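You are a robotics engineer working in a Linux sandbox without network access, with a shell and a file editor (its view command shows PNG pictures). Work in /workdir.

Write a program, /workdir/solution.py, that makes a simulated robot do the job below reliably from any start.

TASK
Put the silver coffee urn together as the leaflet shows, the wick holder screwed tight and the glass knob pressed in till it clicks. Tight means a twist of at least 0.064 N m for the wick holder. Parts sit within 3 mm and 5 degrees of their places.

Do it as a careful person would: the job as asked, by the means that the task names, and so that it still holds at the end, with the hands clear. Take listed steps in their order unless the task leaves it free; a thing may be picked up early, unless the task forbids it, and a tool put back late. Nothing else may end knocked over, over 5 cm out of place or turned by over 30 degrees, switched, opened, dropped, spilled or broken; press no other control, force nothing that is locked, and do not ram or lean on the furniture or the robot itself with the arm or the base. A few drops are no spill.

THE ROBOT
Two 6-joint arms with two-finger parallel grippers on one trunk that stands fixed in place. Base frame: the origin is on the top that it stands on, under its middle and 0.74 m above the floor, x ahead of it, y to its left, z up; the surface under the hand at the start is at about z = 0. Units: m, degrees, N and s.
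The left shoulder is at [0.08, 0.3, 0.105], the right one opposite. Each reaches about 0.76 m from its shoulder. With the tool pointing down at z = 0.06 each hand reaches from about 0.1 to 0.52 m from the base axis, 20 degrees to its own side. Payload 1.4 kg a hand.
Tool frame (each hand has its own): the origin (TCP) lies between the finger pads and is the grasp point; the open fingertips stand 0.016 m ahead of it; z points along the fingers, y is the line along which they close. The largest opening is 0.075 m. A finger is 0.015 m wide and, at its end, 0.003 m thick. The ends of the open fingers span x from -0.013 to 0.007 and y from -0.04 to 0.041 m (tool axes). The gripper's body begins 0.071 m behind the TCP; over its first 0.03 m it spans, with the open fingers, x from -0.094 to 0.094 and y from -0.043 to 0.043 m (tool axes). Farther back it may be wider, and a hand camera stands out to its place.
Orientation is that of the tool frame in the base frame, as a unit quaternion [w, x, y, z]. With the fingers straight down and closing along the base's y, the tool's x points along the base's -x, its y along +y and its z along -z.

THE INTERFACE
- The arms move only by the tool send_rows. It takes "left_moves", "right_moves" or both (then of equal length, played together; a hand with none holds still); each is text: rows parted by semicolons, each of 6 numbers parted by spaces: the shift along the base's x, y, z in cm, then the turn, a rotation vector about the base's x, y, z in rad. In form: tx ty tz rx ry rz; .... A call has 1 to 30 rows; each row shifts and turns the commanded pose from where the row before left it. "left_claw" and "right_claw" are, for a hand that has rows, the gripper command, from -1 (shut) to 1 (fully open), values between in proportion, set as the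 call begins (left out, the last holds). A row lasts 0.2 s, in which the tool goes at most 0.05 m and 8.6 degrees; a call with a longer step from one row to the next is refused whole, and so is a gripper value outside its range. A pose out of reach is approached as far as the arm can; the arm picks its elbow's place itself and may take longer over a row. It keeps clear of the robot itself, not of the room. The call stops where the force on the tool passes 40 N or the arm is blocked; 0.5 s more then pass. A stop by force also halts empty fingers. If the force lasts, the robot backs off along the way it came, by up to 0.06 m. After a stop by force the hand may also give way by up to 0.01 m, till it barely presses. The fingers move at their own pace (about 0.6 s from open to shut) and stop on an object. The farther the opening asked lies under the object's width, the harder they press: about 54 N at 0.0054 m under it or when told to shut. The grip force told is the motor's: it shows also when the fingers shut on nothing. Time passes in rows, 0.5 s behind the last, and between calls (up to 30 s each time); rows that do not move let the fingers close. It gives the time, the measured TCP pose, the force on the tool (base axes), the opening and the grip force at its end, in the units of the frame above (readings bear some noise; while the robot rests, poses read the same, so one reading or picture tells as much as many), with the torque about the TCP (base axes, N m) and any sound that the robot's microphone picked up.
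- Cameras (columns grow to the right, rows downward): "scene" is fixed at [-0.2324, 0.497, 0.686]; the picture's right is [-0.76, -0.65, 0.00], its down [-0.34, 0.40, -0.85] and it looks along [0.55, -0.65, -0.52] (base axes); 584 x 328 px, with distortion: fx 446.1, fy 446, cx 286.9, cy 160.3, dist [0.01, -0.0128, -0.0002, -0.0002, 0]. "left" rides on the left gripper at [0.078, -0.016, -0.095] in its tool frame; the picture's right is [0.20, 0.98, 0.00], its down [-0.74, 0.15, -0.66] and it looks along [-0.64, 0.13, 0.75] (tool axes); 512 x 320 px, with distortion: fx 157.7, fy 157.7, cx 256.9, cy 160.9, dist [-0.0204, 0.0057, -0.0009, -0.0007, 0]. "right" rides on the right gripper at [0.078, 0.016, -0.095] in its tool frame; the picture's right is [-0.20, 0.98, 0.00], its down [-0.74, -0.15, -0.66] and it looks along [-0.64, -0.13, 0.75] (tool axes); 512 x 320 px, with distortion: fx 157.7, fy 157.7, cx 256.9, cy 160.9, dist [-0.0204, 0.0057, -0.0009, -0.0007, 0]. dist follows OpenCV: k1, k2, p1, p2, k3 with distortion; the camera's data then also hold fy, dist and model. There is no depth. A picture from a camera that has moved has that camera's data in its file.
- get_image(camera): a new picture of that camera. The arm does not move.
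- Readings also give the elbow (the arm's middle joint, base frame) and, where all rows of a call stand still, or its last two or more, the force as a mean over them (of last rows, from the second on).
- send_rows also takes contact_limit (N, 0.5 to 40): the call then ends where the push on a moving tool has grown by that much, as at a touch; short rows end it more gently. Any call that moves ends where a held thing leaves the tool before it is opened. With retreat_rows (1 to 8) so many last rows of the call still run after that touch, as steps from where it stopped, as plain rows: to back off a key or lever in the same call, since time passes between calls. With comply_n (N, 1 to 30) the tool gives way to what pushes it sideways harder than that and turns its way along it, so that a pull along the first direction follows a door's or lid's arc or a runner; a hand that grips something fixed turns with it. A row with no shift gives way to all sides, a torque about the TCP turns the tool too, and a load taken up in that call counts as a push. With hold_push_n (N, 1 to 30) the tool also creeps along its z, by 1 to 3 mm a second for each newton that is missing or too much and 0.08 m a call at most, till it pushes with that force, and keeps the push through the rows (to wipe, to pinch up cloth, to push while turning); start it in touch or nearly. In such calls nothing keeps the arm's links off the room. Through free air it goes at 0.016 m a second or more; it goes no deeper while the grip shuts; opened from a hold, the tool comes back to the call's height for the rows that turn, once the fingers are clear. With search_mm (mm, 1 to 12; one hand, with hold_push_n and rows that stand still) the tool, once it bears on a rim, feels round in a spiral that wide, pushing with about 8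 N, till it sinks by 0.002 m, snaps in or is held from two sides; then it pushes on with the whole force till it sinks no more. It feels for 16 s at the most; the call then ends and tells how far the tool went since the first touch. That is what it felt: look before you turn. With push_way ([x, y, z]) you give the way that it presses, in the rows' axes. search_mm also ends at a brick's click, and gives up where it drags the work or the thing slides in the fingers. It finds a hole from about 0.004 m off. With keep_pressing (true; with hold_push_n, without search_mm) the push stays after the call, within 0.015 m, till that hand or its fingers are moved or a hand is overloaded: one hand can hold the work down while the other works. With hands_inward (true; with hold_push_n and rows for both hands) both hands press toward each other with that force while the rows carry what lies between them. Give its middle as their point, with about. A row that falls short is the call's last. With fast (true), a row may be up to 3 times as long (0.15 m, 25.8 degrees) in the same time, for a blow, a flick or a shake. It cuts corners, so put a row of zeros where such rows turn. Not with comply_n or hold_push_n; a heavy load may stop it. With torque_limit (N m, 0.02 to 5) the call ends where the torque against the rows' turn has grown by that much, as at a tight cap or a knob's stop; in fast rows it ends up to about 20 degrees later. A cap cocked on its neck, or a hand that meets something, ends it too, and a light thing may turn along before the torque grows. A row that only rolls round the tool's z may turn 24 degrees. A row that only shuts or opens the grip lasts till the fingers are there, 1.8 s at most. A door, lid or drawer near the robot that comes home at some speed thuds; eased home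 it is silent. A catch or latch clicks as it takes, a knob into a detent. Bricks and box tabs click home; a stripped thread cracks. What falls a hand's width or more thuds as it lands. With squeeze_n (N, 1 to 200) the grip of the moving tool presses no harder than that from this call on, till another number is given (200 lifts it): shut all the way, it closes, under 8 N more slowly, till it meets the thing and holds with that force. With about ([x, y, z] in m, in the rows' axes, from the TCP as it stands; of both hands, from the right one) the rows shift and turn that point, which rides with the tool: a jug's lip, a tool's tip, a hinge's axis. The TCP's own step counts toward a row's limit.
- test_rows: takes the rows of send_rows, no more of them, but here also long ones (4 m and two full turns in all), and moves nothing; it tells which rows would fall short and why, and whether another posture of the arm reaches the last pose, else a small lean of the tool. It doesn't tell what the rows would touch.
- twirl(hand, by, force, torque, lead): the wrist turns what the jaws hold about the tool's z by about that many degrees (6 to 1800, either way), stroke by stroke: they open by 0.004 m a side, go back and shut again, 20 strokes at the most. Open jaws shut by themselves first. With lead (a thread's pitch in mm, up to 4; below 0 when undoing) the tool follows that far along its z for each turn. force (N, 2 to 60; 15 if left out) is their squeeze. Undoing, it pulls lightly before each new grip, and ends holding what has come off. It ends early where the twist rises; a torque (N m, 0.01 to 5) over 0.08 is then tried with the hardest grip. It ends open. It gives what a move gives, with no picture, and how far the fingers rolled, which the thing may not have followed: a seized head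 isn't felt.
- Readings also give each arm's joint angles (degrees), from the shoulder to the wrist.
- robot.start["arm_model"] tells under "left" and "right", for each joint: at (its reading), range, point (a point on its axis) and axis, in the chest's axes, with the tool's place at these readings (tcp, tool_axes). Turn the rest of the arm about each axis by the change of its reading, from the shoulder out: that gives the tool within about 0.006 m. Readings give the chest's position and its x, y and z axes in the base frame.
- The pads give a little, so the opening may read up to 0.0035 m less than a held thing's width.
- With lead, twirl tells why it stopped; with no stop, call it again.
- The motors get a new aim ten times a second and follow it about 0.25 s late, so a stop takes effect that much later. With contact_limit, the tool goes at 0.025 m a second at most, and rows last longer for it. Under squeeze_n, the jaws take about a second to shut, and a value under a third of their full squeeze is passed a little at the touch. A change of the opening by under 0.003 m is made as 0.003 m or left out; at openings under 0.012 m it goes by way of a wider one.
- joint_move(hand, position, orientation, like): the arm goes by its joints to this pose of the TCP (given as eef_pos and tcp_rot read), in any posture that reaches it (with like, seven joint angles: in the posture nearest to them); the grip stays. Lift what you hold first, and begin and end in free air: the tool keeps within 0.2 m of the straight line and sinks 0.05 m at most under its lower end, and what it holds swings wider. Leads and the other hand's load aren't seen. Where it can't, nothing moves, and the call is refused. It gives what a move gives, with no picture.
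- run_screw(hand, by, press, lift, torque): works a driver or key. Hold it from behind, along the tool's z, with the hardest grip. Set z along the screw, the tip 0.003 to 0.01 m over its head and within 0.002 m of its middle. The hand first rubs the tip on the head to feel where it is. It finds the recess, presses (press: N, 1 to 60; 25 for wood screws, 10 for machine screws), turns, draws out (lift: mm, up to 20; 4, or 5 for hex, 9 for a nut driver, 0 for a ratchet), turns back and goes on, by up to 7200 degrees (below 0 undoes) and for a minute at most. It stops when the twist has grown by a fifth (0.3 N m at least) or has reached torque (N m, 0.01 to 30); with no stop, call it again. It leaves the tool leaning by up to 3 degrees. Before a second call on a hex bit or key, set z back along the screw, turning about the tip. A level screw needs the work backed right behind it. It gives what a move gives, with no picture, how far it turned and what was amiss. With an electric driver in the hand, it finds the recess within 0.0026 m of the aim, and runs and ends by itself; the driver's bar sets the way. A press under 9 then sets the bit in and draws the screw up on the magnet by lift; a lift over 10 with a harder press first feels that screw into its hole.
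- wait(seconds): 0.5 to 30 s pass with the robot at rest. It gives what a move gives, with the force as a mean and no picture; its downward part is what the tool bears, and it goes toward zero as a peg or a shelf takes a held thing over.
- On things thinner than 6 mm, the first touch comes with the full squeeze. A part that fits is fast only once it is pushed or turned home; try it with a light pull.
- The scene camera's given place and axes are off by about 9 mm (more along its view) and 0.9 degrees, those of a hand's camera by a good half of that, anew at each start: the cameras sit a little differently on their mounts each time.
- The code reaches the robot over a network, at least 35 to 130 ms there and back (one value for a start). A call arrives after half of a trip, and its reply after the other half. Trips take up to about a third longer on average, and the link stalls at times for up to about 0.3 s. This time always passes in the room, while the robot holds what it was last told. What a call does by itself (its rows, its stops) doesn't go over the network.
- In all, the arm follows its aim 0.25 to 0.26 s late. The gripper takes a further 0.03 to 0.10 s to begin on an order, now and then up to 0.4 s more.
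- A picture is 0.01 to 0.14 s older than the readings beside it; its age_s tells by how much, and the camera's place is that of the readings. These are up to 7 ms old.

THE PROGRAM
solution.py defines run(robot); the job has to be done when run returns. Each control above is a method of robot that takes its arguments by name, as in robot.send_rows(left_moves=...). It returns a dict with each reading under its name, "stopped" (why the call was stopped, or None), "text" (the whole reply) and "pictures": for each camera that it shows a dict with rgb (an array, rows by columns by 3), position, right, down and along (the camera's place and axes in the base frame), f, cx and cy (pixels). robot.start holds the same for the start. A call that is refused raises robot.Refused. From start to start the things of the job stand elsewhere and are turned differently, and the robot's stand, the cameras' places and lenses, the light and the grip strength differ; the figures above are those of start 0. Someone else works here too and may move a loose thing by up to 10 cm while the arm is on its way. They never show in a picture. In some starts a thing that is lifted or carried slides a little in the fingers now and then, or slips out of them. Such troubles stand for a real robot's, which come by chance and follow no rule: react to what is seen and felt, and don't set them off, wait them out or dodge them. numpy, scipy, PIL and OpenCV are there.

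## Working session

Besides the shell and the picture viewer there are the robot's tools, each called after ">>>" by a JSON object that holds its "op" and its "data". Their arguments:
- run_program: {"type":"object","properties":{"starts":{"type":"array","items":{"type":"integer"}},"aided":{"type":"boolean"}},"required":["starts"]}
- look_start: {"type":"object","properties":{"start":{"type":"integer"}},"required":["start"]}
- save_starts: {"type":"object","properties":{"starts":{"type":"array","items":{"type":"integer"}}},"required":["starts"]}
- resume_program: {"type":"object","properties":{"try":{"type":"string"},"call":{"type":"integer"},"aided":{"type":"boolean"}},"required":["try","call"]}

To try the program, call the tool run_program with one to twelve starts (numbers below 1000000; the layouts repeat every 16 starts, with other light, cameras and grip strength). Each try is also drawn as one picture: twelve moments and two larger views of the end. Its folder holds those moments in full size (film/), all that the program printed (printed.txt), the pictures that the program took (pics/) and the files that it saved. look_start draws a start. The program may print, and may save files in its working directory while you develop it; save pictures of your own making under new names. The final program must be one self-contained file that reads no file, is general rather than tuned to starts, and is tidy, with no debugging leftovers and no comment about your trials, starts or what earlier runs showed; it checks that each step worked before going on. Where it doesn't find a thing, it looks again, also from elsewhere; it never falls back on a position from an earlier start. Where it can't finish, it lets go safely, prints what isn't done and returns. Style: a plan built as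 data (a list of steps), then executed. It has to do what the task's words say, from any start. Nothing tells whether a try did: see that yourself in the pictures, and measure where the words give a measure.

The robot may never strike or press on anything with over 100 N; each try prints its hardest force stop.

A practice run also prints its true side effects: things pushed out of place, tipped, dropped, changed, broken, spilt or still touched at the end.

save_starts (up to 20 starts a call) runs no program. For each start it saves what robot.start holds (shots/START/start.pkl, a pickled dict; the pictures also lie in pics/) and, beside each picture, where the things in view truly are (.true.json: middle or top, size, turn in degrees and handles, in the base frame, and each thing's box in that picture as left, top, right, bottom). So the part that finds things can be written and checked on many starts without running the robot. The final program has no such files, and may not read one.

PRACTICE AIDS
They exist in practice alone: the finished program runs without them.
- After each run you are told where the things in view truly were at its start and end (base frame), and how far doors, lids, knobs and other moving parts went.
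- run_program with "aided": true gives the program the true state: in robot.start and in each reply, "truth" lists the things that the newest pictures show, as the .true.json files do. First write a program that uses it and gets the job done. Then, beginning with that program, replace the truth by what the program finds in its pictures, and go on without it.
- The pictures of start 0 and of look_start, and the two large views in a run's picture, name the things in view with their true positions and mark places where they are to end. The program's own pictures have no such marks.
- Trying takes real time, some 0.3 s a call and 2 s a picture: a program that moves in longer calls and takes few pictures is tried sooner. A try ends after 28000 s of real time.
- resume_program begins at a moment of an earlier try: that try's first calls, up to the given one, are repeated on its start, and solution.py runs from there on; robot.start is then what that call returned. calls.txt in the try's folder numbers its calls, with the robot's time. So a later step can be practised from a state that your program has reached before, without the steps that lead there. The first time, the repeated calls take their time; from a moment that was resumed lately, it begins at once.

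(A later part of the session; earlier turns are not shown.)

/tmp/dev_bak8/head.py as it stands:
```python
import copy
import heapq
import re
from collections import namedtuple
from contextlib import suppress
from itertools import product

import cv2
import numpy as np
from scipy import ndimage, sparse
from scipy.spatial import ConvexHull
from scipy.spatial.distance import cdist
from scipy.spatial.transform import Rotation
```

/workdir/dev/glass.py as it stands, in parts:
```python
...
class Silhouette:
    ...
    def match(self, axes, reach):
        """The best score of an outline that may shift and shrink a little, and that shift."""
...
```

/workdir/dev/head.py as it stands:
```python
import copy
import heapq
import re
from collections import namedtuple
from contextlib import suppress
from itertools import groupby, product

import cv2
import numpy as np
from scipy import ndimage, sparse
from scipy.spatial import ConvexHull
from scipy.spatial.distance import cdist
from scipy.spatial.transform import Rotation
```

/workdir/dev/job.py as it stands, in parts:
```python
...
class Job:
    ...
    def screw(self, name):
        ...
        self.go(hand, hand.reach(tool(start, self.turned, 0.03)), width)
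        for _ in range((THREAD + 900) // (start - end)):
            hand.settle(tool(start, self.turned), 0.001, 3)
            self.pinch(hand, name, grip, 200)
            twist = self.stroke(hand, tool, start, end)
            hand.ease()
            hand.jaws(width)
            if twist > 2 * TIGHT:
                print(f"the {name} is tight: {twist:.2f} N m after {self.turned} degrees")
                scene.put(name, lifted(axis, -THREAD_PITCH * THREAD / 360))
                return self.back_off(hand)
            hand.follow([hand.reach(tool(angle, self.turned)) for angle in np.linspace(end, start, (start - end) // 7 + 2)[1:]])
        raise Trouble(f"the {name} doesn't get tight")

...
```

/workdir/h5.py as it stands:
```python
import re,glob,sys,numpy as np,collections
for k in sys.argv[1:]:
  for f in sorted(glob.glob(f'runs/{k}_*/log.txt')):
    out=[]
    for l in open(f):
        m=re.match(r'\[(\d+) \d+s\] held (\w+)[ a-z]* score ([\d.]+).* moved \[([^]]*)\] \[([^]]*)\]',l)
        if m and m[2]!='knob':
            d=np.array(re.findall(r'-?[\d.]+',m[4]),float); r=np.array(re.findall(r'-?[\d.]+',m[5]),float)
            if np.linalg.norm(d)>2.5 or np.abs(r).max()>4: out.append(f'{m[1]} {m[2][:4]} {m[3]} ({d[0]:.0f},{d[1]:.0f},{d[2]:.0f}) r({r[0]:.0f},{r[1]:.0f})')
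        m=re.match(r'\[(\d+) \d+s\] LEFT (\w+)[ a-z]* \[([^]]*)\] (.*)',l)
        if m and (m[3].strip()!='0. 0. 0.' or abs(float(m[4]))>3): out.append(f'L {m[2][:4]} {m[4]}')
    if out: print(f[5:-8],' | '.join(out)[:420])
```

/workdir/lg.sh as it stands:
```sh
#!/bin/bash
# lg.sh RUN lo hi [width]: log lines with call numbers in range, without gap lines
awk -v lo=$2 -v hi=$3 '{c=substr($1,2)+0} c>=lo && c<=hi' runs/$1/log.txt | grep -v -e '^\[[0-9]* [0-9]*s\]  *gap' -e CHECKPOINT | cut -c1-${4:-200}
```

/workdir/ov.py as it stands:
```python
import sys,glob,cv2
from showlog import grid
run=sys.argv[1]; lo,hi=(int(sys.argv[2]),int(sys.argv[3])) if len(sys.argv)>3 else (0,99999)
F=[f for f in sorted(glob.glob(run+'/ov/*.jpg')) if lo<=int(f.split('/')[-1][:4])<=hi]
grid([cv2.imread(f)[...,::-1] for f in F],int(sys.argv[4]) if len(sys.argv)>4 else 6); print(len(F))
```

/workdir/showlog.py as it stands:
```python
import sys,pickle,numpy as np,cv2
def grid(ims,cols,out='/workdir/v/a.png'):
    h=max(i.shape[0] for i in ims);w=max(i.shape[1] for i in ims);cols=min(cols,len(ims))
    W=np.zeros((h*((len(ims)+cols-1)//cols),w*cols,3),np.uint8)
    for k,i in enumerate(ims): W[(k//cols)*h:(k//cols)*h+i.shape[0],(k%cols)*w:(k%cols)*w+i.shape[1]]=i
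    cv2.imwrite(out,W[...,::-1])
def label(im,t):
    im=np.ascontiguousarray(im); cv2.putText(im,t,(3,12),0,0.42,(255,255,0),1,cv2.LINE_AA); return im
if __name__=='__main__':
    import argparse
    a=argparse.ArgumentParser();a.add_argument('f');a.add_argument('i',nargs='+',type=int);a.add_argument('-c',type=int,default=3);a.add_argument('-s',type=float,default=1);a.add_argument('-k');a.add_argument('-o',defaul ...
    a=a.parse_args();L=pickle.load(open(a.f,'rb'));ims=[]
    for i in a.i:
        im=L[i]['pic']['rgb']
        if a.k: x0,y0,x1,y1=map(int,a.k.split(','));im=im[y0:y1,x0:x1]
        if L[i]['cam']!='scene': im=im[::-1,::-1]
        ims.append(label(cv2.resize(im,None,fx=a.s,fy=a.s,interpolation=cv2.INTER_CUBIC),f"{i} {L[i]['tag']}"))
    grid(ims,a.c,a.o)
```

View /workdir/v/a.png

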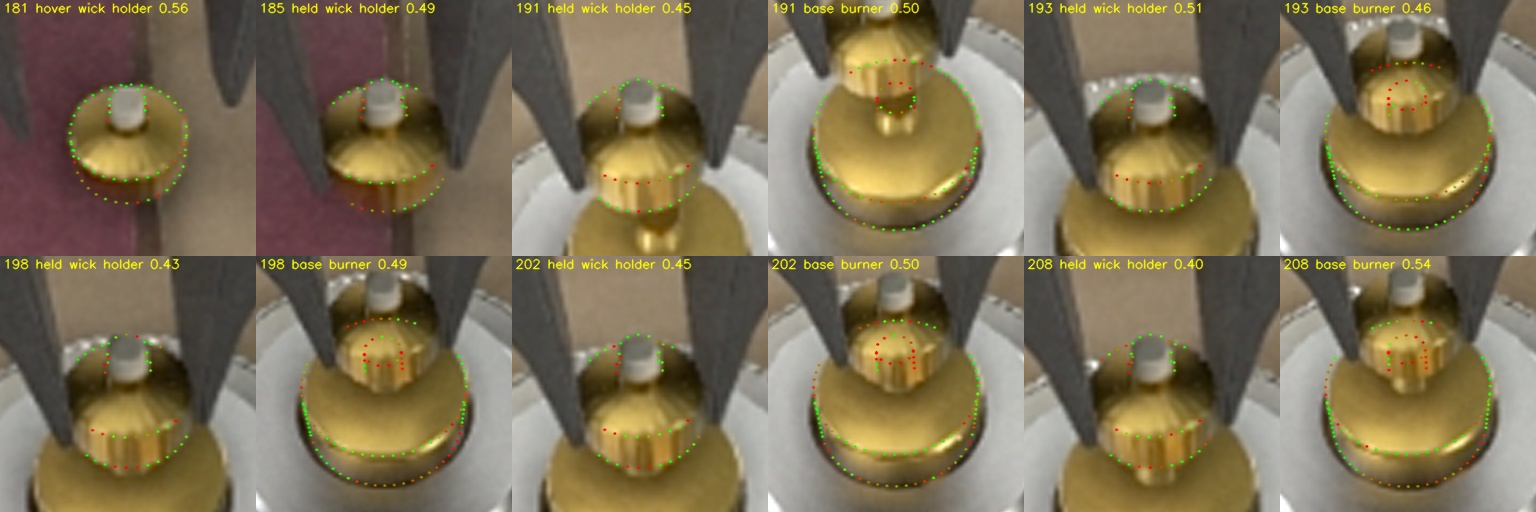

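```bash
cd /workdir && cat > h6.py <<'E'
import re,glob,sys,numpy as np
def vec(s): return np.array(re.findall(r'-?[\d.]+',s),float)
part=sys.argv[1]
for k in sys.argv[2:]:
  for f in sorted(glob.glob(f'runs/{k}_*/log.txt')):
    out=[]; first=None; on=False
    for l in open(f):
        if f'placing {part}' in l: on=True; first=None; out.append('||')
        elif 'placing' in l: on=False
        if not on: continue
        m=re.match(r'\[\d+ \d+s\] base .* at \[([^]]*)\].*moved \[([^]]*)\]',l)
        if m:
            at=vec(m[1]); first=at if first is None else first
        m=re.match(r'\[\d+ \d+s\] LEFT [a-z ]* \[([^]]*)\] (.*)',l)
        if m:
            d=(at-first+vec(m[1]))[:2]; out.append(f'({d[0]:.1f},{d[1]:.1f}){float(m[2]):.0f}')
    print(f[5:-8],' '.join(out)[:260])
E
python3 h6.py wick 025 026; for p in stand pot stem basket spreader lid burner; do echo $p; python3 h6.py $p 025 026 | sed -E 's/^[0-9]*_start//' | tr '\n' ' ' | cut -c1-900; echo; done
```

```text
025_start80 || (0.6,-0.7)6 (2.6,-0.5)7 (2.5,-1.6)7 (1.2,-1.4)7 (0.7,0.3)7 (1.5,1.0)7 (2.7,0.9)7 (5.0,0.3)6 (4.2,-2.3)6 (2.6,-3.2)7 (0.7,-1.7)7 (-0.2,-0.6)2
025_start83 || (0.0,0.4)5 (1.7,0.2)5 (1.1,-1.3)5 (0.5,-1.3)5 (-0.4,-0.6)5 (1.3,1.0)0
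025_start85 || (0.0,0.4)1
025_start86 || (-0.4,0.4)0
025_start89 || (0.2,0.0)-0
025_start90 || (0.6,-0.6)1
025_start92 || (0.2,0.1)0
025_start93 || (-0.4,-0.2)0
026_start100 || (0.1,0.0)1
026_start102 || (0.8,0.5)7 (2.1,-0.3)6 (1.3,-2.1)6 (0.2,-2.0)7 (-0.5,-0.5)2
026_start103 || (-0.1,-0.2)-0
026_start104 || (0.2,0.3)-0
026_start106 || (0.4,-0.3)5 (2.0,-0.2)5 (1.1,-1.5)5 (-0.2,-1.5)6 (-1.1,-0.5)-0
026_start107 || (0.3,-0.2)-1
026_start108 || (0.8,-0.4)5 (1.6,-0.4)6 (1.1,-1.7)6 (-0.2,-1.8)6 (-0.3,0.1)2
026_start109 || (-0.3,-0.1)1
026_start110 || (0.1,0.1)-1
026_start111 || (0.0,0.4)0
026_start97 || (-0.3,-0.1)2
026_start98 || (0.5,-0.2)6 (1.8,-0.2)6 (1.1,-1.6)6 (0.1,-1.7)6 (-0.3,-0.2)6 (0.2,1.2)2
stand
80 || (-0.3,-0.7)2 83 || (-0.1,0.0)1 85 || (-0.1,-0.5)0 86 || (0.0,-0.6)2 89 || (0.3,0.0)-1 90 || || || (0.4,-0.1)1 92 || (-0.9,-0.5)2 93 || (-0.3,-0.5)0 100 || (1.3,0.3)2 102 || (-0.1,-0.2)2 103 || (-0.6,-0.7)0 104 || (-0.3,-0.7)0 106 || (-0.1,-0.9)-1 107 || (-0.8,-0.8)0 108 || (0.2,-0.3)1 109 || (0.3,0.0)2 110 || || (0.3,-0.3)1 111 || (0.2,-0.7)2 97 || (0.0,-0.5)1 98 || (-0.2,-0.3)0 

pot
80 || (0.5,-0.6)2 83 || (0.2,-0.4)0 85 || (-0.1,-0.5)-1 86 || (-0.6,-0.7)-0 89 || (-0.5,-0.3)-1 90 || (-0.2,-0.3)-2 92 || (-0.5,-0.4)1 93 || (-0.7,-0.2)-2 100 || (0.2,-0.3)-0 102 || (0.0,-0.8)-0 103 || (-0.4,-0.8)0 104 || (0.1,-0.4)-0 106 || (-0.2,-0.8)-0 107 || (0.1,-0.2)0 108 || (0.0,0.2)-0 109 || (-0.1,-0.3)1 110 || (0.1,-0.2)1 111 || (0.2,-0.2)0 97 || (-0.5,-0.8)0 98 || (0.3,0.3)-1 

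stem
80 || (-0.3,-0.2)-1 83 || (0.4,0.9)-1 85 || (0.5,-0.4)0 86 || (1.3,-0.7)-1 89 || (-0.2,-0.6)0 90  92 || (-0.4,0.0)-2 93 || (0.1,0.4)-0 100 || (0.7,0.7)-0 102 || (0.0,0.1)-0 103 || (-0.4,0.5)-1 104 || (-1.3,0.2)-0 106 || (-0.1,0.5)-1 107 || (-0.2,-0.3)-1 108 || (-0.5,-0.5)0 109 || (0.8,-0.4)-1 110 || (-0.5,-0.2)-0 111 || (-0.7,1.2)-0 97 || (-1.1,-0.5)-0 98 || (-1.0,0.2)-1 

basket
80 || (-0.8,-0.3)-1 83 || (0.2,-0.3)-1 85 || (0.4,0.3)-1 86 || (-0.4,0.7)-0 89 || (0.0,0.0)-2 90  92 || (0.0,0.0)-1 93 || (-0.4,0.0)-1 100 || (0.3,-0.1)-1 102 || (-0.5,0.1)-1 103 || (-0.3,0.3)-1 104 || (-0.2,-0.5)-0 106 || (-0.5,-0.1)-0 107 || (-0.2,0.3)-0 108 || (-0.6,-0.1)-1 109 || (0.4,-0.1)-1 110 || (0.0,0.0)15 (1.3,-0.2)15 (0.3,-1.4)15 (-1.2,-1.4)15 (-1.4,-0.1)15 (-0.2,0.7)15 (1.3,1.0)14 (3.2,-0.1)15 (2.4,-1.9)15 (-0.1,-2.8)15 (-2.0,-2.0)14 (-2.9,0.1)15 (-2.1,1.7)15 (-0.7,2.8)14 (1.9,2.1)14 || || (0.7,0.7)-1 111 || (-1.2,0.4)-0 97 || (-0.6,0.0)-1 98 || (-0.2,0.0)-0 

spreader
80 || (0.2,0.4)-2 83 || (0.0,0.3)-1 85 || (0.9,0.0)-1 86 || (0.6,0.1)-1 89 || (0.9,-0.6)-0 90  92 || (0.5,0.1)-1 93 || || (-0.7,0.6)-1 100 || (0.5,0.7)-2 102 || (-0.3,0.4)-1 103 || (-0.1,0.4)-1 104 || (-0.1,-0.1)-1 106 || (-0.2,0.5)-1 107 || (-0.4,0.2)-1 108 || (-0.2,0.3)-1 109 || || (0.5,-0.8)-2 110 || (-0.2,-0.5)-1 111 || (0.1,0.4)-1 97 || (0.2,-0.8)20 (1.6,-0.1)-1 98 || (-0.1,-0.1)-1 

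lid
80 || (-0.8,0.0)-2 83 || (-0.1,-0.7)-1 85 || (0.3,-0.2)-0 86 || (0.2,0.0)-0 89 || (-0.2,-0.7)0 90  92 || (-0.4,0.2)-0 93 || (-0.9,0.2)0 100 || (-0.2,0.2)-0 102 || (0.6,-0.3)-0 103 || (0.6,-0.4)-1 104 || (0.3,0.2)-0 106 || (-0.3,-0.3)-2 107 || (-0.5,-0.2)-0 108 || (0.1,-0.4)0 109 || (0.1,-0.1)-0 110 || (-0.2,0.0)-0 111 || (0.7,-0.7)-0 97 || (-1.1,0.1)-1 98 || (-0.8,0.6)-0 

burner
80 || (0.1,-0.6)-1 83 || (0.2,0.3)-0 85 || (0.1,0.0)-1 86 || (0.1,-0.5)-1 89 || (0.4,-0.4)-1 90 || (0.9,-0.7)0 92 || (0.5,-0.1)-1 93 || (-0.3,-0.5)0 100 || (-0.3,0.0)-0 102 || (0.7,-0.3)-0 103 || || || || (0.5,0.3)-1 104 || (-0.3,0.1)-1 106 || (0.4,-0.3)-1 107 || (0.1,-0.8)-0 108 || (0.0,-0.7)-1 109 || (-0.7,-0.3)-0 110 || (0.0,1.0)-1 111 || (0.3,-0.7)-0 97 || (0.7,-0.3)-0 98 || (0.4,-0.4)-2 
```

```bash
cd /workdir && awk '{c=substr($1,2)+0} c>=776 && c<=790' runs/026_start100/log.txt | cut -c1-170 | sed -E 's/true@.*//'; echo; awk '{c=substr($1,2)+0} c>=748 && c<=757' runs/026_start111/log.txt | cut -c1-170| sed -E 's/true@.*//'; grep -n "def tool_axes" -A6 dev/kin.py; python3 ov.py runs/026_start100 743 800
```

```text
[776 764s] held knob score 0.71 [66.] at [ 3.7 -1. 28.5] tilt 149.9 moved [-0.2 -0.3 -0.2] [0. 0. 0.] 
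[776 764s] base lid score 0.64 [64.] at [271. 86.8 143.6] tilt 0.9 moved [-0.6 0.1 0.2] [ 0.3 -0. -0. ] 
[778 767s] held knob score 0.45 [52.] at [ 3.7 -1.1 28.6] tilt 149.9 moved [ 0. -0.1 0. ] [0. 0. 0.] 
[778 767s] base lid score 0.66 [66.] at [270.9 86.7 143.9] tilt 0.9 moved [-0.1 -0. 0.3] [ 0.3 -0. -0. ] 
[784 784s]  gap [0.6 0.2 7.3] lag [ 0. -0.3 -1.6] F [-5.5, -8.6, -6.6] T [0.1, -0.08, -0.06] w 0.0255
[785 787s]  gap [0.2 0.4 2.7] lag [-0.1 0. -1.6] F [1.5, 1.7, 1.4] T [0.02, -0.02, 0.01] w 0.0255
[786 790s]  gap [1.4 1.7 0.2] lag [1.1 1.3 0.8] F [2.8, 3.1, 3.3] T [-0.05, 0.07, -0.01] w 0.0255
[787 793s]  gap [ 2. 1.9 -3.8] lag [1.9 1.4 1.8] F [-1.8, -1.6, -2.6] T [0.01, -0.03, -0.01] w 0.0255
[788 796s]  gap [ 2.9 2.5 -5.1] lag [2.7 2.1 5.2] F [-0.2, -1.8, 1.0] T [0.06, -0.01, -0.03] w 0.0255
[788 796s] LEFT knob [0. 0. 0.] -5.1

[748 774s] held knob score 0.78 [70.] at [ 3. -0.9 28.9] tilt 154.9 moved [-0.6 -0.7 -0.6] [0. 0. 0.] 
[748 774s] base lid score 0.72 [72.] at [275.4 81.8 142.7] tilt 1.1 moved [-0.2 0.1 -0.1] [-0. 0.1 -0. ] 
[750 778s] held knob score 0.43 [52.] at [ 3.1 -0.8 29.1] tilt 154.9 moved [0.2 0.1 0.1] [0. 0. 0.] 
[750 778s] base lid score 0.70 [70.] at [274.7 82.1 142.6] tilt 1.0 moved [-0.7 0.3 -0.2] [-0. -0. 0.] 
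[753 786s]  gap [0.1 0.3 7.8] lag [-0.2 0.1 -1.6] F [2.6, 5.8, 3.4] T [-0.05, 0.02, 0.02] w 0.026
[754 789s]  gap [-0.5 -0. 2.4] lag [-0.8 -0.2 -2. ] F [1.3, 2.8, 2.4] T [-0.02, 0.03, -0.01] w 0.026
[755 792s]  gap [-0.6 0.8 2. ] lag [-0.9 0.5 2.6] F [-1.8, -3.0, -2.8] T [0.07, 0.02, 0.01] w 0.026
[755 792s] LEFT knob [0. 0. 0.] 2.0
66:def tool_axes(heading, pitch=0.0):
67-    """Fingers down, then raised by pitch toward the heading; the jaws close level."""
68-    return rot("z", heading) @ rot("y", -pitch) @ FINGERS_DOWN
69-
70-
71-# -------------------------------------------------------------- kinematics
72-SIDE = {"left": 1.0, "right": -1.0}
8
```

View /workdir/v/a.png

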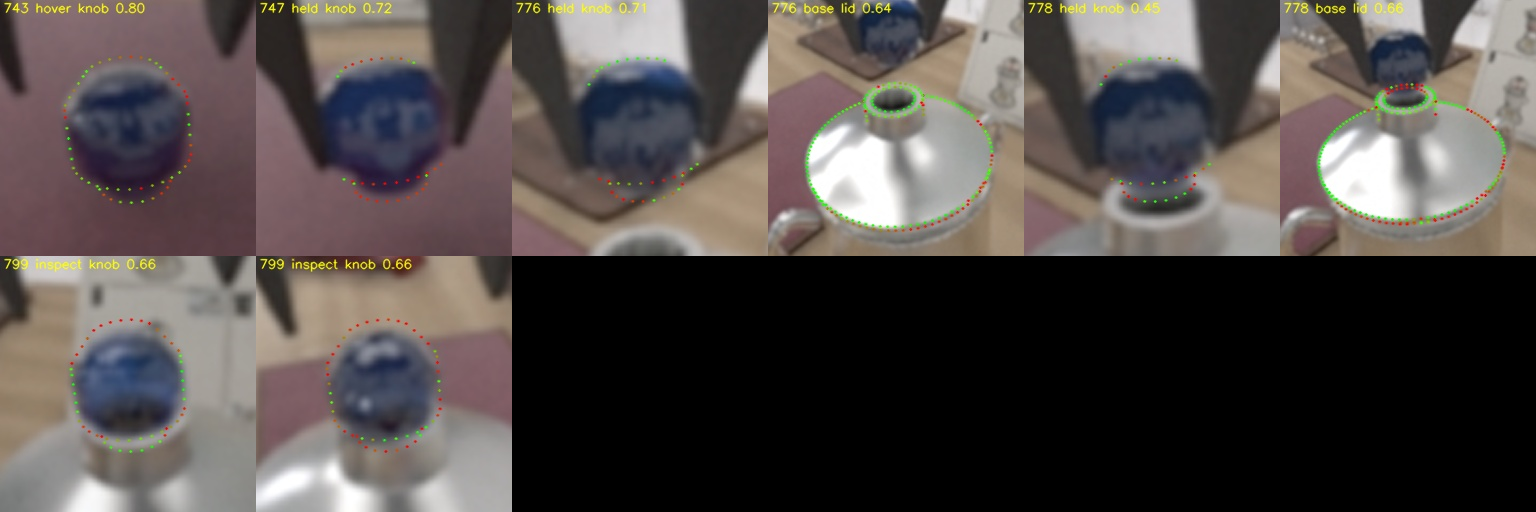

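```bash
cd /workdir && python3 h5.py 026 | cut -c1-330; grep -h "held burner" runs/026_start1{00,04,07,10}/log.txt | cut -c1-130
```

```text
026_start100 338 pot 0.34 (-3,-1,0) r(1,-1) | L knob -5.1
026_start102 L wick 6.6 | L wick 6.4 | L wick 6.4 | L wick 6.7 | L wick 1.8 | 352 pot 0.38 (-3,-1,0) r(1,-1)
026_start103 136 burn 0.46 (-2,-0,5) r(-0,-3) | 178 burn 0.59 (-1,1,4) r(0,1) | 416 burn 0.46 (-1,-1,3) r(1,1) | 717 stan 0.56 (-2,1,-0) r(-0,0) | 747 stan 0.42 (4,1,-1) r(-1,4) | 786 pot 0.34 (-3,0,1) r(-0,-1) | 805 pot 0.50 (4,-1,-1) r(1,3) | L knob -4.8
026_start104 268 stan 0.68 (-2,-1,1) r(0,0) | 321 pot 0.36 (-4,1,1) r(-1,-2) | L knob -4.6
026_start106 L wick 5.1 | L wick 5.1 | L wick 5.2 | L wick 5.5 | L wick -0.5 | 381 pot 0.32 (-4,-0,1) r(0,-2) | 385 pot 0.43 (3,0,-1) r(-1,3) | L knob -5.3
026_start107 267 stan 0.67 (-2,-1,1) r(0,0) | 336 pot 0.40 (-3,-1,0) r(1,-1) | L knob -4.8
026_start108 L wick 5.4 | L wick 6.0 | L wick 6.2 | L wick 6.4 | L wick 2.0 | 335 pot 0.39 (-3,-0,1) r(0,-2) | 369 pot 0.43 (3,-0,2) r(1,2) | L knob -6.4
026_start109 411 pot 0.39 (-5,-1,2) r(1,-4) | L knob -5.7
026_start110 116 burn 0.63 (-2,0,3) r(-0,-2) | 305 stan 0.43 (-6,-0,2) r(-0,-5) | 314 stan 0.58 (3,-1,-2) r(0,4) | 347 pot 0.43 (-3,-1,1) r(0,-2) | 510 bask 0.20 (4,0,-1) r(-1,9) | L bask 15.0 | 522 bask 0.18 (-7,1,3) r(-1,-20) | L bask 14.9 | L bask 15.2 | 541 bask 0.18 (4,1,-2) r(-2,9) | L bask 15.0 | L bask 14.8 | 561 bask 0.
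026_start111 154 wick 0.50 (0,0,-0) r(0,5) | L knob -3.1
026_start97 372 stan 0.45 (3,-0,-1) r(0,4) | 411 pot 0.42 (-5,-1,2) r(1,-4) | L spre 19.5 | L spre -1.1 | L knob -5.1
026_start98 110 burn 0.52 (-1,0,3) r(0,0) | L wick 5.5 | L wick 6.2 | L wick 6.5 | L wick 6.4 | L wick 6.3 | L wick 1.8 | 307 stan 0.39 (-4,1,0) r(-1,-3) | L knob -7.9
[106 130s] held burner score 0.56 [56.] at [-2.3 0.5 26.2] tilt 177.0 moved [-1.6 0.5 1.8] [-0.9 -3. -0. ] 
[110 132s] held burner score 0.65 [65.] at [-2.5 0.4 26.8] tilt 176.6 moved [-0.2 -0.1 0.6] [ 0.3 -0.5 0. ] 
[112 135s] held burner score 0.75 [75.] at [-2.5 0.4 26.6] tilt 176.2 moved [-0. -0. -0.2] [-0.2 -0.4 -0. ] 
[110 132s] held burner score 0.55 [55.] at [-2. -0.2 24.1] tilt 179.0 moved [-0.9 -0.2 0. ] [ 0.3 -1. 0. ] 
[114 135s] held burner score 0.61 [61.] at [-2. 0.1 24.8] tilt 179.5 moved [0.1 0.2 0.7] [-0.2 0.5 -0. ] 
[116 138s] held burner score 0.68 [68.] at [-1.9 0.3 24.6] tilt 179.4 moved [ 0.1 0.2 -0.2] [-0.2 -0. -0. ] 
[108 143s] held burner score 0.62 [62.] at [-0.3 -0.2 24.6] tilt 178.6 moved [-0.7 -0.2 0.3] [-0.7 -1.5 0. ] 
[112 146s] held burner score 0.62 [62.] at [-0.3 0.1 25.4] tilt 178.6 moved [-0. 0.4 0.8] [-0.5 0.4 -0. ] 
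[114 149s] held burner score 0.68 [68.] at [-0.5 0.3 25.6] tilt 178.3 moved [-0.2 0.1 0.2] [-0.3 -0.1 0. ] 
[112 136s] held burner score 0.55 [55.] at [-1.2 -0. 23.6] tilt 179.7 moved [ 0.1 -0. -0.1] [0.1 0.3 0. ] 
[116 139s] held burner score 0.63 [63.] at [-3.1 0.3 26.9] tilt 177.9 moved [-1.9 0.3 3.3] [-0.2 -2.2 -0. ] 
[118 143s] held burner score 0.71 [71.] at [-3.2 0.4 26.6] tilt 176.7 moved [-0.2 0.1 -0.4] [-0.7 -1.2 -0. ] 
```

```bash
cd /workdir && ./lg.sh 026_start111 766 1100 150 | grep -v -e '^\[[0-9]* [0-9]*s\] N ' | head -60; tail -5 runs/026_start111/printed.txt | cut -c1-200
```

```text
[766 801s]  free 0.63 tilt 0.7, seated 0.66
[766 801s] inspect knob score 0.66 [68. 76.] at [276. 82.1 171.1] tilt 1.0 moved [ 1.6 -1.4 -1.9] [-0.6 1. 0. ] true@766 [273. 85. 190.] yaw -179.0 ti
[766 801s] SEAT knob [0.9 0.1 0.6] tilt 0.0 true@766 [273. 85. 190.] yaw -179.0 tilt 28 | true@766 [272. 85. 162.] yaw -69.0 tilt 0
[771 812s] TOUCH 2.4 [61. 20.5 61.8 66.4 -0.1 -0.2] 30.0
[783 824s] TROUBLE press knob the knob doesn't click
[784 824s]   true@784 [274. 85. 189.] yaw 179.0 tilt 44
[785 825s]  !! stopped in row 1 (right hand): the arm was blocked (hand on something outside); the commanded pose is now the measured one {} 
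[785 825s] TROUBLE press knob the right arm has stopped: stopped in row 1 (right hand): the arm was blocked (hand on something outside); the commanded
[786 825s]   true@786 [274. 84. 189.] yaw 155.0 tilt 57
[798 842s]  free 0.68 tilt 1.0, seated 0.68
[798 842s] inspect knob score 0.68 [79. 67.] at [276.1 81.5 170.8] tilt 1.0 moved [ 0.1 -0.6 -0.3] [-0. 0. 0.] true@798 [274. 84. 189.] yaw 166.0 tilt
[801 842s] grasp knob left 26.6 pitch 25 [-45.5 -3.8 93. 66.7 1.8 4.8]
[805 849s] hover knob score 0.72 [75.] at [276.4 81.6 170.9] tilt 1.0 moved [0.3 0.2 0.1] [0. 0. 0.] true@805 [274. 84. 189.] yaw 166.0 tilt 49
[810 858s] held knob score 0.21 [36.] at [ 3.9 -0.1 23.4] tilt 155.0 moved [-1.1 -0.1 -0.8] [0. 0. 0.] 
[811 858s] placing knob 1.26 tilt 0 [309.2 288.7 5.1] [ -2.8 -15.2 141. 29. -0. 0.2]
[833 890s] inspect knob score 0.00 [0. 0.] at [311.9 288.6 3.5] tilt 0.5 moved [0. 0. 0.] [0. 0. 0.] true@833 [361. 250. 22.] yaw 133.0 tilt 90
[833 890s] search knob False [0.71, 0.71, 0.71, 0.7, 0.04] 1.0 0.71 [363.5 246.2 3.2] 0.0
[843 897s] inspect knob score 0.79 [81. 76.] at [363. 245.8 3.6] tilt 0.0 moved [-0.5 -0.3 0.5] [0. 0. 0.] true@843 [361. 250. 22.] yaw 133.0 tilt 90
[872 919s] KNOB tilt 90 bearing 50 score 0.639 lead 0.022 [364.2 245.7 16.7] dist [ 64.9 88.8 72.4 62.3 137.3] true@872 [361. 250. 22.] yaw 133.0 tilt
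[881 919s] grasp knob left 26.6 pitch 75 [ 1.9 27.4 97.3 65.4 -11. 47.1]
[885 930s] hover knob score 0.58 [67.] at [354.4 236. 16.7] tilt 90.0 moved [-1.1 0.6 0.1] [0. 0. 0.] true@885 [361. 250. 22.] yaw 133.0 tilt 90
[890 939s] held knob score 0.64 [63.] at [11.8 1.8 19.7] tilt 104.9 moved [-2.3 1.8 5.1] [0. 0. 0.] 
[891 939s] placing knob 11.38 tilt 55 [281.6 287.5 12.3] [ -0.7 -6.7 130.8 57.7 -19.8 -95.7]
[912 975s] inspect knob score 0.82 [80. 80.] at [281.7 293.5 10.2] tilt 54.7 moved [-1.3 5.9 2.6] [0. 0. 0.] true@912 [276. 285. 22.] yaw -14.0 tilt 5
[944 996s] KNOB tilt 54 bearing -110 score 0.747 lead 0.023 [280.3 282.6 19. ] dist [135.4 60.6 60.6 60.7 64.6] true@944 [276. 285. 22.] yaw -14.0 til
[954 996s] grasp knob left 26.6 pitch 45 [-23.4 -7. 135.5 52. 9.1 -86.5]
[960 1012s] hover knob score 0.78 [78.] at [283.7 292.7 11.1] tilt 54.0 moved [-0.3 -0.2 0. ] [0. 0. 0.] true@960 [276. 285. 22.] yaw -14.0 tilt 52
[965 1021s] held knob score 0.71 [65.] at [ 9.7 0. 21.2] tilt 135.0 moved [0. 0. 0.] [0. 0. 0.] 
[966 1021s] placing knob 2.66 tilt 5 [308.2 289.3 5.9] [ 9.4 -23.2 150.7 20.4 -25.5 -34.7]
[988 1054s] inspect knob score 0.84 [80. 82.] at [312.6 288.3 3.2] tilt 4.0 moved [ 1. 0.2 -0.9] [0. 0. 0.] true@988 [309. 291. 22.] yaw 66.0 tilt 0
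[1019 1075s] KNOB tilt 0 bearing 0 score 0.806 lead 0.025 [313.2 287.6 17.1] dist [135.8 61.3 62.1 62. 66.4] true@1019 [309. 291. 22.] yaw 66.0 tilt 0
[1024 1075s] grasp knob left 26.6 pitch 20 [ -3.4 -9.3 135.6 33.6 1.2 3.2]
[1030 1087s] hover knob score 0.85 [82.] at [313.1 287.9 3.6] tilt 0.0 moved [-0.1 0.3 -0. ] [0. 0. 0.] true@1030 [309. 291. 22.] yaw 66.0 tilt 0
[1035 1096s] held knob score 0.76 [68.] at [ 3.5 0.5 27.6] tilt 159.9 moved [-1.4 0.5 2.9] [0. 0. 0.] 
[1036 1096s] placing knob 0.84 tilt 0 [275.3 82. 170.5] [-45.1 -0.2 88.2 72. -1.6 -4.6]
press the knob: the knob doesn't click
press the knob: the knob doesn't click
press the knob: the knob doesn't click
press the knob: the knob doesn't click
not done: 
```

```bash
cd /workdir && ./lg.sh 026_start102 946 1400 150 | grep -v -e '^\[[0-9]* [0-9]*s\] N ' | head -50; awk '{c=substr($1,2)+0} c>=771 && c<=786' runs/026_start111/log.txt | grep gap | cut -c1-100
```

```text
[946 1024s]  free 0.62 tilt 1.3, seated 0.64
[946 1024s] inspect knob score 0.64 [75. 67.] at [297.6 88.5 169.3] tilt 1.0 moved [-0.4 -0.8 0.6] [-0.9 1.7 0. ] true@946 [288. 86. 189.] yaw -170.0 
[946 1024s] SEAT knob [0.7 1.3 0.4] tilt 0.0 true@946 [288. 86. 189.] yaw -170.0 tilt 64 | true@946 [287. 86. 162.] yaw -58.0 tilt 0
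[952 1039s] TOUCH 1.6 [58.3 23.8 58.2 67. -0. 0.1] 30.0
[964 1051s] TROUBLE press knob the knob doesn't click
[965 1051s]   true@965 [288. 87. 189.] yaw -151.0 tilt 56
[966 1052s]  !! stopped in row 1 (right hand): the arm was blocked (hand on something outside); the commanded pose is now the measured one {} 
[966 1052s] TROUBLE press knob the right arm has stopped: stopped in row 1 (right hand): the arm was blocked (hand on something outside); the commande
[967 1052s]   true@967 [289. 87. 189.] yaw -150.0 tilt 57
[979 1070s]  free 0.63 tilt 1.0, seated 0.62
[979 1070s] inspect knob score 0.62 [73. 66.] at [297.8 88.2 169. ] tilt 1.0 moved [ 0.2 -0.3 -0.3] [-0. 0. 0.] true@979 [288. 87. 189.] yaw -150.0 ti
[982 1070s] grasp knob left 26.6 pitch 25 [-41.3 -2.2 91.4 66.6 0.2 1.5]
[986 1077s] hover knob score 0.63 [71.] at [297.7 88.3 168.9] tilt 1.0 moved [-0.1 0.1 -0.1] [0. 0. 0.] true@986 [288. 87. 189.] yaw -150.0 tilt 55
[991 1087s] held knob score 0.43 [53.] at [ 2.4 0.3 29.9] tilt 155.0 moved [-2.8 0.3 5. ] [0. 0. 0.] 
[992 1087s] placing knob 0.44 tilt 0 [292.6 286.5 3.8] [ -3. -21.7 144.1 32.4 0. -0.3]
[1015 1122s] inspect knob score 0.78 [78. 77.] at [290.3 285.6 3.9] tilt 0.6 moved [-3.6 0.2 4.6] [0. 0. 0.] true@1015 [283. 284. 22.] yaw -115.0 tilt
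[1042 1142s] KNOB tilt 54 bearing 90 score 0.731 lead 0.036 [289.4 284.9 17.1] dist [ 63.4 62.9 61.9 62.8 107.4] true@1042 [283. 284. 22.] yaw -115.0 
[1047 1142s] grasp knob left 26.6 pitch 25 [ 25.8 9.4 128. 56. -26. 61. ]
[1051 1152s] hover knob score 0.81 [80.] at [288.9 273.9 9.2] tilt 54.0 moved [-0.5 -0.1 0. ] [0. 0. 0.] true@1051 [283. 284. 22.] yaw -115.0 tilt 53
[1056 1161s] held knob score 0.75 [68.] at [ 5.6 0.6 24.5] tilt 154.8 moved [ 0.1 0.6 -0. ] [0. 0. 0.] 
[1057 1161s] placing knob 0.85 tilt 0 [292.6 286.5 3.8] [ -2.8 -20.2 144.1 30.8 -0.3 -0.4]
[1079 1195s] inspect knob score 0.84 [81. 81.] at [293.4 285. 4.1] tilt 0.8 moved [ 0.3 -0.1 0.8] [0. 0. 0.] true@1079 [287. 283. 22.] yaw 162.0 tilt 
[1106 1215s] KNOB tilt 0 bearing 0 score 0.762 lead 0.008 [293.7 284.5 16.3] dist [ 64.6 64. 63.2 63.5 108.8] true@1106 [287. 283. 22.] yaw 162.0 tilt
[1111 1215s] grasp knob left 26.6 pitch 20 [ -3.7 -14.6 139.3 35.1 1.3 3.4]
[1115 1223s] hover knob score 0.85 [82.] at [293.5 285.2 2.8] tilt 0.0 moved [-0.2 0.7 -0. ] [0. 0. 0.] true@1115 [287. 283. 22.] yaw 162.0 tilt 0
[1120 1232s] held knob score 0.77 [70.] at [ 2. 0.8 29.9] tilt 159.9 moved [-2.3 0.8 5.2] [0. 0. 0.] 
[1121 1232s] placing knob 0.53 tilt 0 [296.9 87.2 168.9] [-42.1 1.2 86.1 72.4 1. 2. ]
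[1164 1242s] held knob score 0.75 [69.] at [-0.9 1.4 34.7] tilt 159.9 moved [-2.9 0.6 4.8] [0. 0. 0.] 
[1164 1242s] base lid score 0.64 [64.] at [297. 87.2 140.4] tilt 1.3 moved [ 0.6 -0.1 -0.5] [-0.1 0.3 0. ] true@1164 [287. 86. 162.] yaw -58.0 tilt 0
[1166 1246s] held knob score 0.58 [60.] at [-1.1 1.2 34.6] tilt 159.9 moved [-0.2 -0.3 -0.1] [0. 0. 0.] 
[1166 1246s] base lid score 0.60 [60.] at [296.9 86.7 140.2] tilt 1.1 moved [-0.2 -0.5 -0.2] [-0.3 0.1 0. ] true@1166 [287. 86. 162.] yaw -58.0 tilt 0
[1172 1263s] LEFT knob [0. 0. 0.] -2.7
[1185 1274s]  free 0.65 tilt 1.2, seated 0.65
[1185 1274s] inspect knob score 0.65 [66. 77.] at [298.1 86.6 168.8] tilt 1.0 moved [-0.6 1.7 2.9] [ 1.1 1.8 -0. ] true@1185 [288. 85. 189.] yaw 122.0
[1185 1274s] SEAT knob [ 0.7 -0.1 0.5] tilt 0.0 true@1185 [288. 85. 189.] yaw 122.0 tilt 28 | true@1185 [287. 86. 162.] yaw -58.0 tilt 0
[1190 1286s] TOUCH 3.5 [-41.6 -1.7 86.2 69.8 -0. -0.3] 25.0
[1202 1299s] TROUBLE press knob the knob doesn't click
[1203 1299s]   true@1203 [288. 85. 189.] yaw 119.0 tilt 29
[1215 1311s]  free 0.66 tilt 1.0, seated 0.66
[1215 1311s] inspect knob score 0.66 [67. 77.] at [298.1 86.6 168.7] tilt 1.0 moved [ 0. 0. -0.] [-0. -0. 0.] true@1215 [288. 85. 189.] yaw 119.0 tilt
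[1215 1311s] SEAT knob [ 0.7 -0.1 0.5] tilt 0.0 true@1215 [288. 85. 189.] yaw 119.0 tilt 29 | true@1215 [287. 85. 162.] yaw -58.0 tilt 0
[1219 1320s] TOUCH 3.2 [-41.5 -1.5 86. 70. -0.3 -0.4] 25.0
[1231 1333s] TROUBLE press knob the knob doesn't click
[1232 1333s]   true@1232 [288. 85. 189.] yaw 119.0 tilt 29
[1244 1345s]  free 0.66 tilt 1.0, seated 0.66
[1244 1345s] inspect knob score 0.66 [67. 77.] at [298.1 86.5 168.8] tilt 1.0 moved [ 0.1 -0.1 0.1] [ 0. 0. -0.] true@1244 [288. 85. 189.] yaw 119.0 t
[1247 1345s] grasp knob left 26.6 pitch 25 [-41.5 -1.9 91.1 66.5 0.3 1.7]
[1251 1353s] hover knob score 0.68 [73.] at [298.4 86.7 168.9] tilt 1.0 moved [0.3 0.1 0.1] [0. 0. 0.] true@1251 [288. 85. 189.] yaw 119.0 tilt 29
[1255 1359s] held knob score 0.62 [63.] at [ 1.8 -0.3 29. ] tilt 155.1 moved [-3. -0.3 4.8] [0. 0. 0.] 
[1256 1359s] placing knob 0.53 tilt 0 [292.6 286.5 3.8] [ -2.6 -21.6 144.3 32.2 -0.4 -0.6]
[771 812s]  gap [0.1 0.2 2.4] lag [0.1 0.2 7.6] F [2.3, 4.0, 5.9] T [-0.1, 0.08, 0.0] w 0.0
[772 813s]  gap [-0.1 -0.2 2. ] lag [ 3.9 7.3 17.2] F [0.0, 0.6, 4.7] T [-0.09, 0.01, 0.01] w 0.0
[773 814s]  gap [-0.2 -0.1 1.5] lag [ 6.4 14.1 29.1] F [1.8, 1.7, 7.1] T [-0.03, 0.0, 0.0] w 0.0
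[774 815s]  gap [ 0.1 -0.5 0.4] lag [10.3 20.5 40. ] F [-2.7, -3.6, 5.0] T [0.01, -0.04, 0.04] w 0.0
[775 816s]  gap [-0.7 -1.6 -0.4] lag [13.4 26.3 50.1] F [-1.1, -1.6, 11.1] T [0.03, -0.01, 0.05] w 0
[776 817s]  gap [-1.6 -1.5 -0.9] lag [16.5 33.7 60.1] F [-0.3, 1.1, 15.3] T [-0.08, 0.02, 0.04] w 0.
[777 818s]  gap [-1.9 -1.7 -1.7] lag [21.2 40.7 69. ] F [0.2, -0.3, 17.0] T [0.0, 0.0, -0.03] w 0.0
[778 819s]  gap [-2.6 -2.5 -4.2] lag [24.8 47.8 75.5] F [-0.9, -2.1, 17.6] T [0.03, -0.07, 0.01] w 0
[779 820s]  gap [-2.5 -2.5 -5.3] lag [29.3 55.8 82.7] F [0.7, 0.9, 23.0] T [-0.04, -0.04, 0.04] w 0.
[780 821s]  gap [-2.8 -1.8 -9.1] lag [33.5 64.7 86.5] F [0.9, 4.3, 26.5] T [-0.01, -0.04, -0.04] w 0
[781 822s]  gap [-2.8 -2.1 -9.7] lag [37.5 73. 92.7] F [1.0, 1.7, 27.3] T [0.06, -0.08, 0.05] w 0.0
[782 823s]  gap [ -2.9 -2.4 -10.4] lag [42. 81.1 98.2] F [0.1, 0.7, 29.4] T [0.01, -0.04, 0.0] w 0.0
[783 824s]  gap [ -3. -2.4 -11.1] lag [ 46.4 89.5 102.9] F [-2.0, -2.7, 28.4] T [0.17, -0.14, 0.01] 
```

```bash
cd /workdir && cat runs/02*/printed.txt | grep -o "clicked in at about [0-9]*" | sort | uniq -c; cat runs/02*/printed.txt | grep -o "tight: .*" | sort | tr '\n' ';' | sed 's/tight: //g; s/ N m after//g; s/ degrees//g'; echo; ./lg.sh 026_start109 130 260 170 | sed -E 's/yaw.*//' | head -50
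```

```text
      9 clicked in at about 16
      9 clicked in at about 19
0.13 780;0.14 1020;0.14 1180;0.14 780;0.14 780;0.14 780;0.14 780;0.14 780;0.14 780;0.14 780;0.14 800;0.14 800;0.14 800;0.14 800;0.14 800;0.14 800;0.14 800;0.14 860;0.15 780;0.15 860;0.15 860;0.15 920;0.16 780;0.17 780;0.17 780;0.17 780;0.17 800;0.17 800;0.17 800;0.18 780;0.21 920;0.22 780;
[138 127s] grasp burner left 44.8 pitch -20 [-30.1 1.1 133.5 66.4 -3. 6.1]
[147 144s] hover burner score 0.63 [63.] at [148.5 232.5 8.3] tilt 1.1 moved [ 0. 0.3 -0.1] [ 0.3 -0.3 -0. ] true@147 [152. 230. 23.] 
[151 151s] held burner score 0.54 [54.] at [-5.9 0.1 23.3] tilt 158.7 moved [-0.9 0.1 0.1] [-0.5 -1.3 0. ] 
[152 151s] placing burner 3.83 tilt 0 [265.6 93.1 5.9] [-36.7 34.8 88.2 76.4 -8.6 22.5]
[155 154s] held burner score 0.59 [59.] at [-6.8 -0.3 24.2] tilt 157.5 moved [-0.9 -0.4 0.9] [ 0.8 -1.2 0.3] 
[155 154s] base plinth score 0.69 [69.] at [263.9 93.6 -1.9] tilt 0.6 moved [-1.5 0.4 0.2] [ 0.1 -0.4 0. ] true@155 [268. 90. 7.] 
[157 157s] held burner score 0.63 [63.] at [-6. -1.2 24.4] tilt 159.4 moved [ 0.8 -1. 0.2] [1.8 2.1 0.8] 
[157 157s] base plinth score 0.71 [71.] at [263.2 93.3 -1.6] tilt 1.1 moved [-0.6 -0.3 0.3] [ 0.2 0. -0. ] true@157 [268. 90. 7.] 
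[161 170s] LEFT burner [0. 0. 0.] -0.3
[172 180s]  free 0.56 tilt 1.0, seated 0.54
[172 180s] inspect burner score 0.54 [52. 50.] at [265. 92.9 6.2] tilt 0.9 moved [ 0.8 0.1 -0. ] [ 0.6 1. -0. ] true@172 [268. 91. 23.] 
[172 180s] SEAT burner [ 1.7 -0.3 -0.2] tilt 0.0 true@172 [268. 91. 23.] 
[182 190s] inspect wick holder score 0.33 [61. 3.] at [294.9 245.4 6.3] tilt 0.1 moved [ 0.1 -0.3 -0.4] [-0.5 -2.1 -1.2] true@182 [239. 254. 19.] 
[182 190s] search wick holder False [0.26, 0.23, 0.25, 0.06] 0.78 0.26 [295. 245.4 6.3] 0.2
[182 190s] search wick holder True [0.27, 0.24, 0.22, 0.26, 0.25, 0.23, 0.21, 0.22, 0.19, 0.22, 0.23, 0.25, 0.24, 0.23, 0.14] 0.75 0.28 [297. 241.4 5.3] 151.4
[187 190s] grasp wick holder left 26 pitch 0 [-23.3 -0.8 128.9 51.7 0.2 -78.6]
[195 214s] TROUBLE place wick holder the fingers have missed the wick holder
[196 214s]   true@196 [227. 257. 19.] 
[208 226s] inspect wick holder score 0.03 [3. 3.] at [294.1 246.3 8.2] tilt 3.0 moved [-0.9 0.9 1.9] [-2.7 1.6 -0. ] true@208 [227. 257. 19.] 
[208 226s] search wick holder False [0.61, 0.3, 0.21] 1.0 0.61 [223.7 258.5 7.3] 2.4
[226 236s] inspect wick holder score 0.65 [62. 59.] at [223.5 259.1 7.9] tilt 2.5 moved [-0.2 0.6 0.6] [ 2.9 0.8 -0.3] true@226 [227. 257. 19.] 
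[230 236s] grasp wick holder left 26 pitch 0 [-19.9 -6.8 134.6 54.6 0.2 -22.6]
[234 245s] hover wick holder score 0.60 [60.] at [223.4 259.4 7.9] tilt 2.3 moved [-0.1 0.3 0. ] [-0. -0.2 -0. ] true@234 [227. 257. 19.] 
[238 251s] held wick holder score 0.50 [50.] at [-1.2 -0.5 17.6] tilt 179.5 moved [-0. -0.5 -0.6] [ 0.3 -0.3 0. ] 
[239 251s] placing wick holder 0.72 tilt 0 [265.5 92.8 31.5] [-45. 16.4 103.4 60.6 0.5 2.2]
[242 254s] held wick holder score 0.39 [39.] at [-1.4 -0.3 17.9] tilt 179.1 moved [-0.1 0.2 0.3] [-0.2 -0.5 -0. ] 
[242 254s] base burner score 0.43 [43.] at [264.6 93.8 6.2] tilt 1.0 moved [-0.4 0.9 0. ] [ 0.1 0.1 -0. ] true@242 [268. 91. 23.] 
[244 258s] held wick holder score 0.53 [53.] at [-1.5 -0.1 18.1] tilt 179.2 moved [-0.2 0.3 0.2] [-0. 0.1 0. ] 
[244 258s] base burner score 0.50 [50.] at [264.3 93.7 6. ] tilt 0.9 moved [-0.4 -0. -0.2] [ 0.1 -0. -0. ] true@244 [268. 91. 23.] 
[248 270s] LEFT wick holder [0. 0. 0.] 0.7
[259 281s]  free 0.51 tilt 1.5, seated 0.50
[259 281s] inspect wick holder score 0.50 [45. 49.] at [265.4 92.9 31.9] tilt 0.9 moved [-0. 0.3 -0.6] [ 0.9 1.2 -0. ] true@259 [268. 90. 44.] 
[259 281s] SEAT wick holder [ 0.8 -0.7 0.6] tilt 0.0 true@259 [268. 90. 44.] 
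```

```bash
cd /workdir && cat > h7.py <<'E'
import re,glob,sys,numpy as np
for k in sys.argv[1:]:
  for f in sorted(glob.glob(f'runs/{k}_*/log.txt')):
    for l in open(f):
        m=re.match(r'\[(\d+) \d+s\] inspect ([a-z ]*) score ([\d.]+) \[([^]]*)\]',l)
        if m:
            s=np.array(re.findall(r'-?[\d.]+',m[4]),float)
            if float(m[3])>0.28 and len(s) and (s.min()<0.6*s.max() or float(m[3])<0.4 or len(s)<2): print(f[5:-8],m[1],m[2],m[3],s)
E
python3 h7.py 025 026 | head -50; grep -h -c hover runs/026*/log.txt | tr '\n' ' '; grep -h -c "grasp" runs/026*/log.txt | tr '\n' ' '
```

```text
025_start83 1046 knob 0.33 [17. 30.]
025_start83 1195 knob 0.51 [32. 59.]
025_start83 1219 knob 0.51 [57. 33.]
025_start85 180 wick holder 0.38 [31. 40.]
025_start85 787 knob 0.33 [22. 26.]
025_start85 1012 knob 0.46 [14. 50.]
025_start85 1193 knob 0.36 [29. 37.]
025_start89 768 knob 0.39 [31. 22.]
025_start89 817 knob 0.39 [21. 32.]
025_start89 880 knob 0.36 [24. 25.]
025_start90 443 stem 0.30 [28. 29.]
025_start93 945 knob 0.40 [37. 20.]
026_start103 160 burner 0.43 [27. 54.]
026_start103 277 burner 0.29 [37. 19.]
026_start106 96 burner 0.34 [52. 11.]
026_start106 449 stem 0.36 [35. 31.]
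026_start109 182 wick holder 0.33 [61.  3.]
026_start110 94 burner 0.57 [67. 40.]
026_start98 223 wick holder 0.36 [30. 37.]
9 17 12 9 9 9 11 10 11 14 8 9 9 17 12 9 10 9 11 11 11 15 9 9 
```

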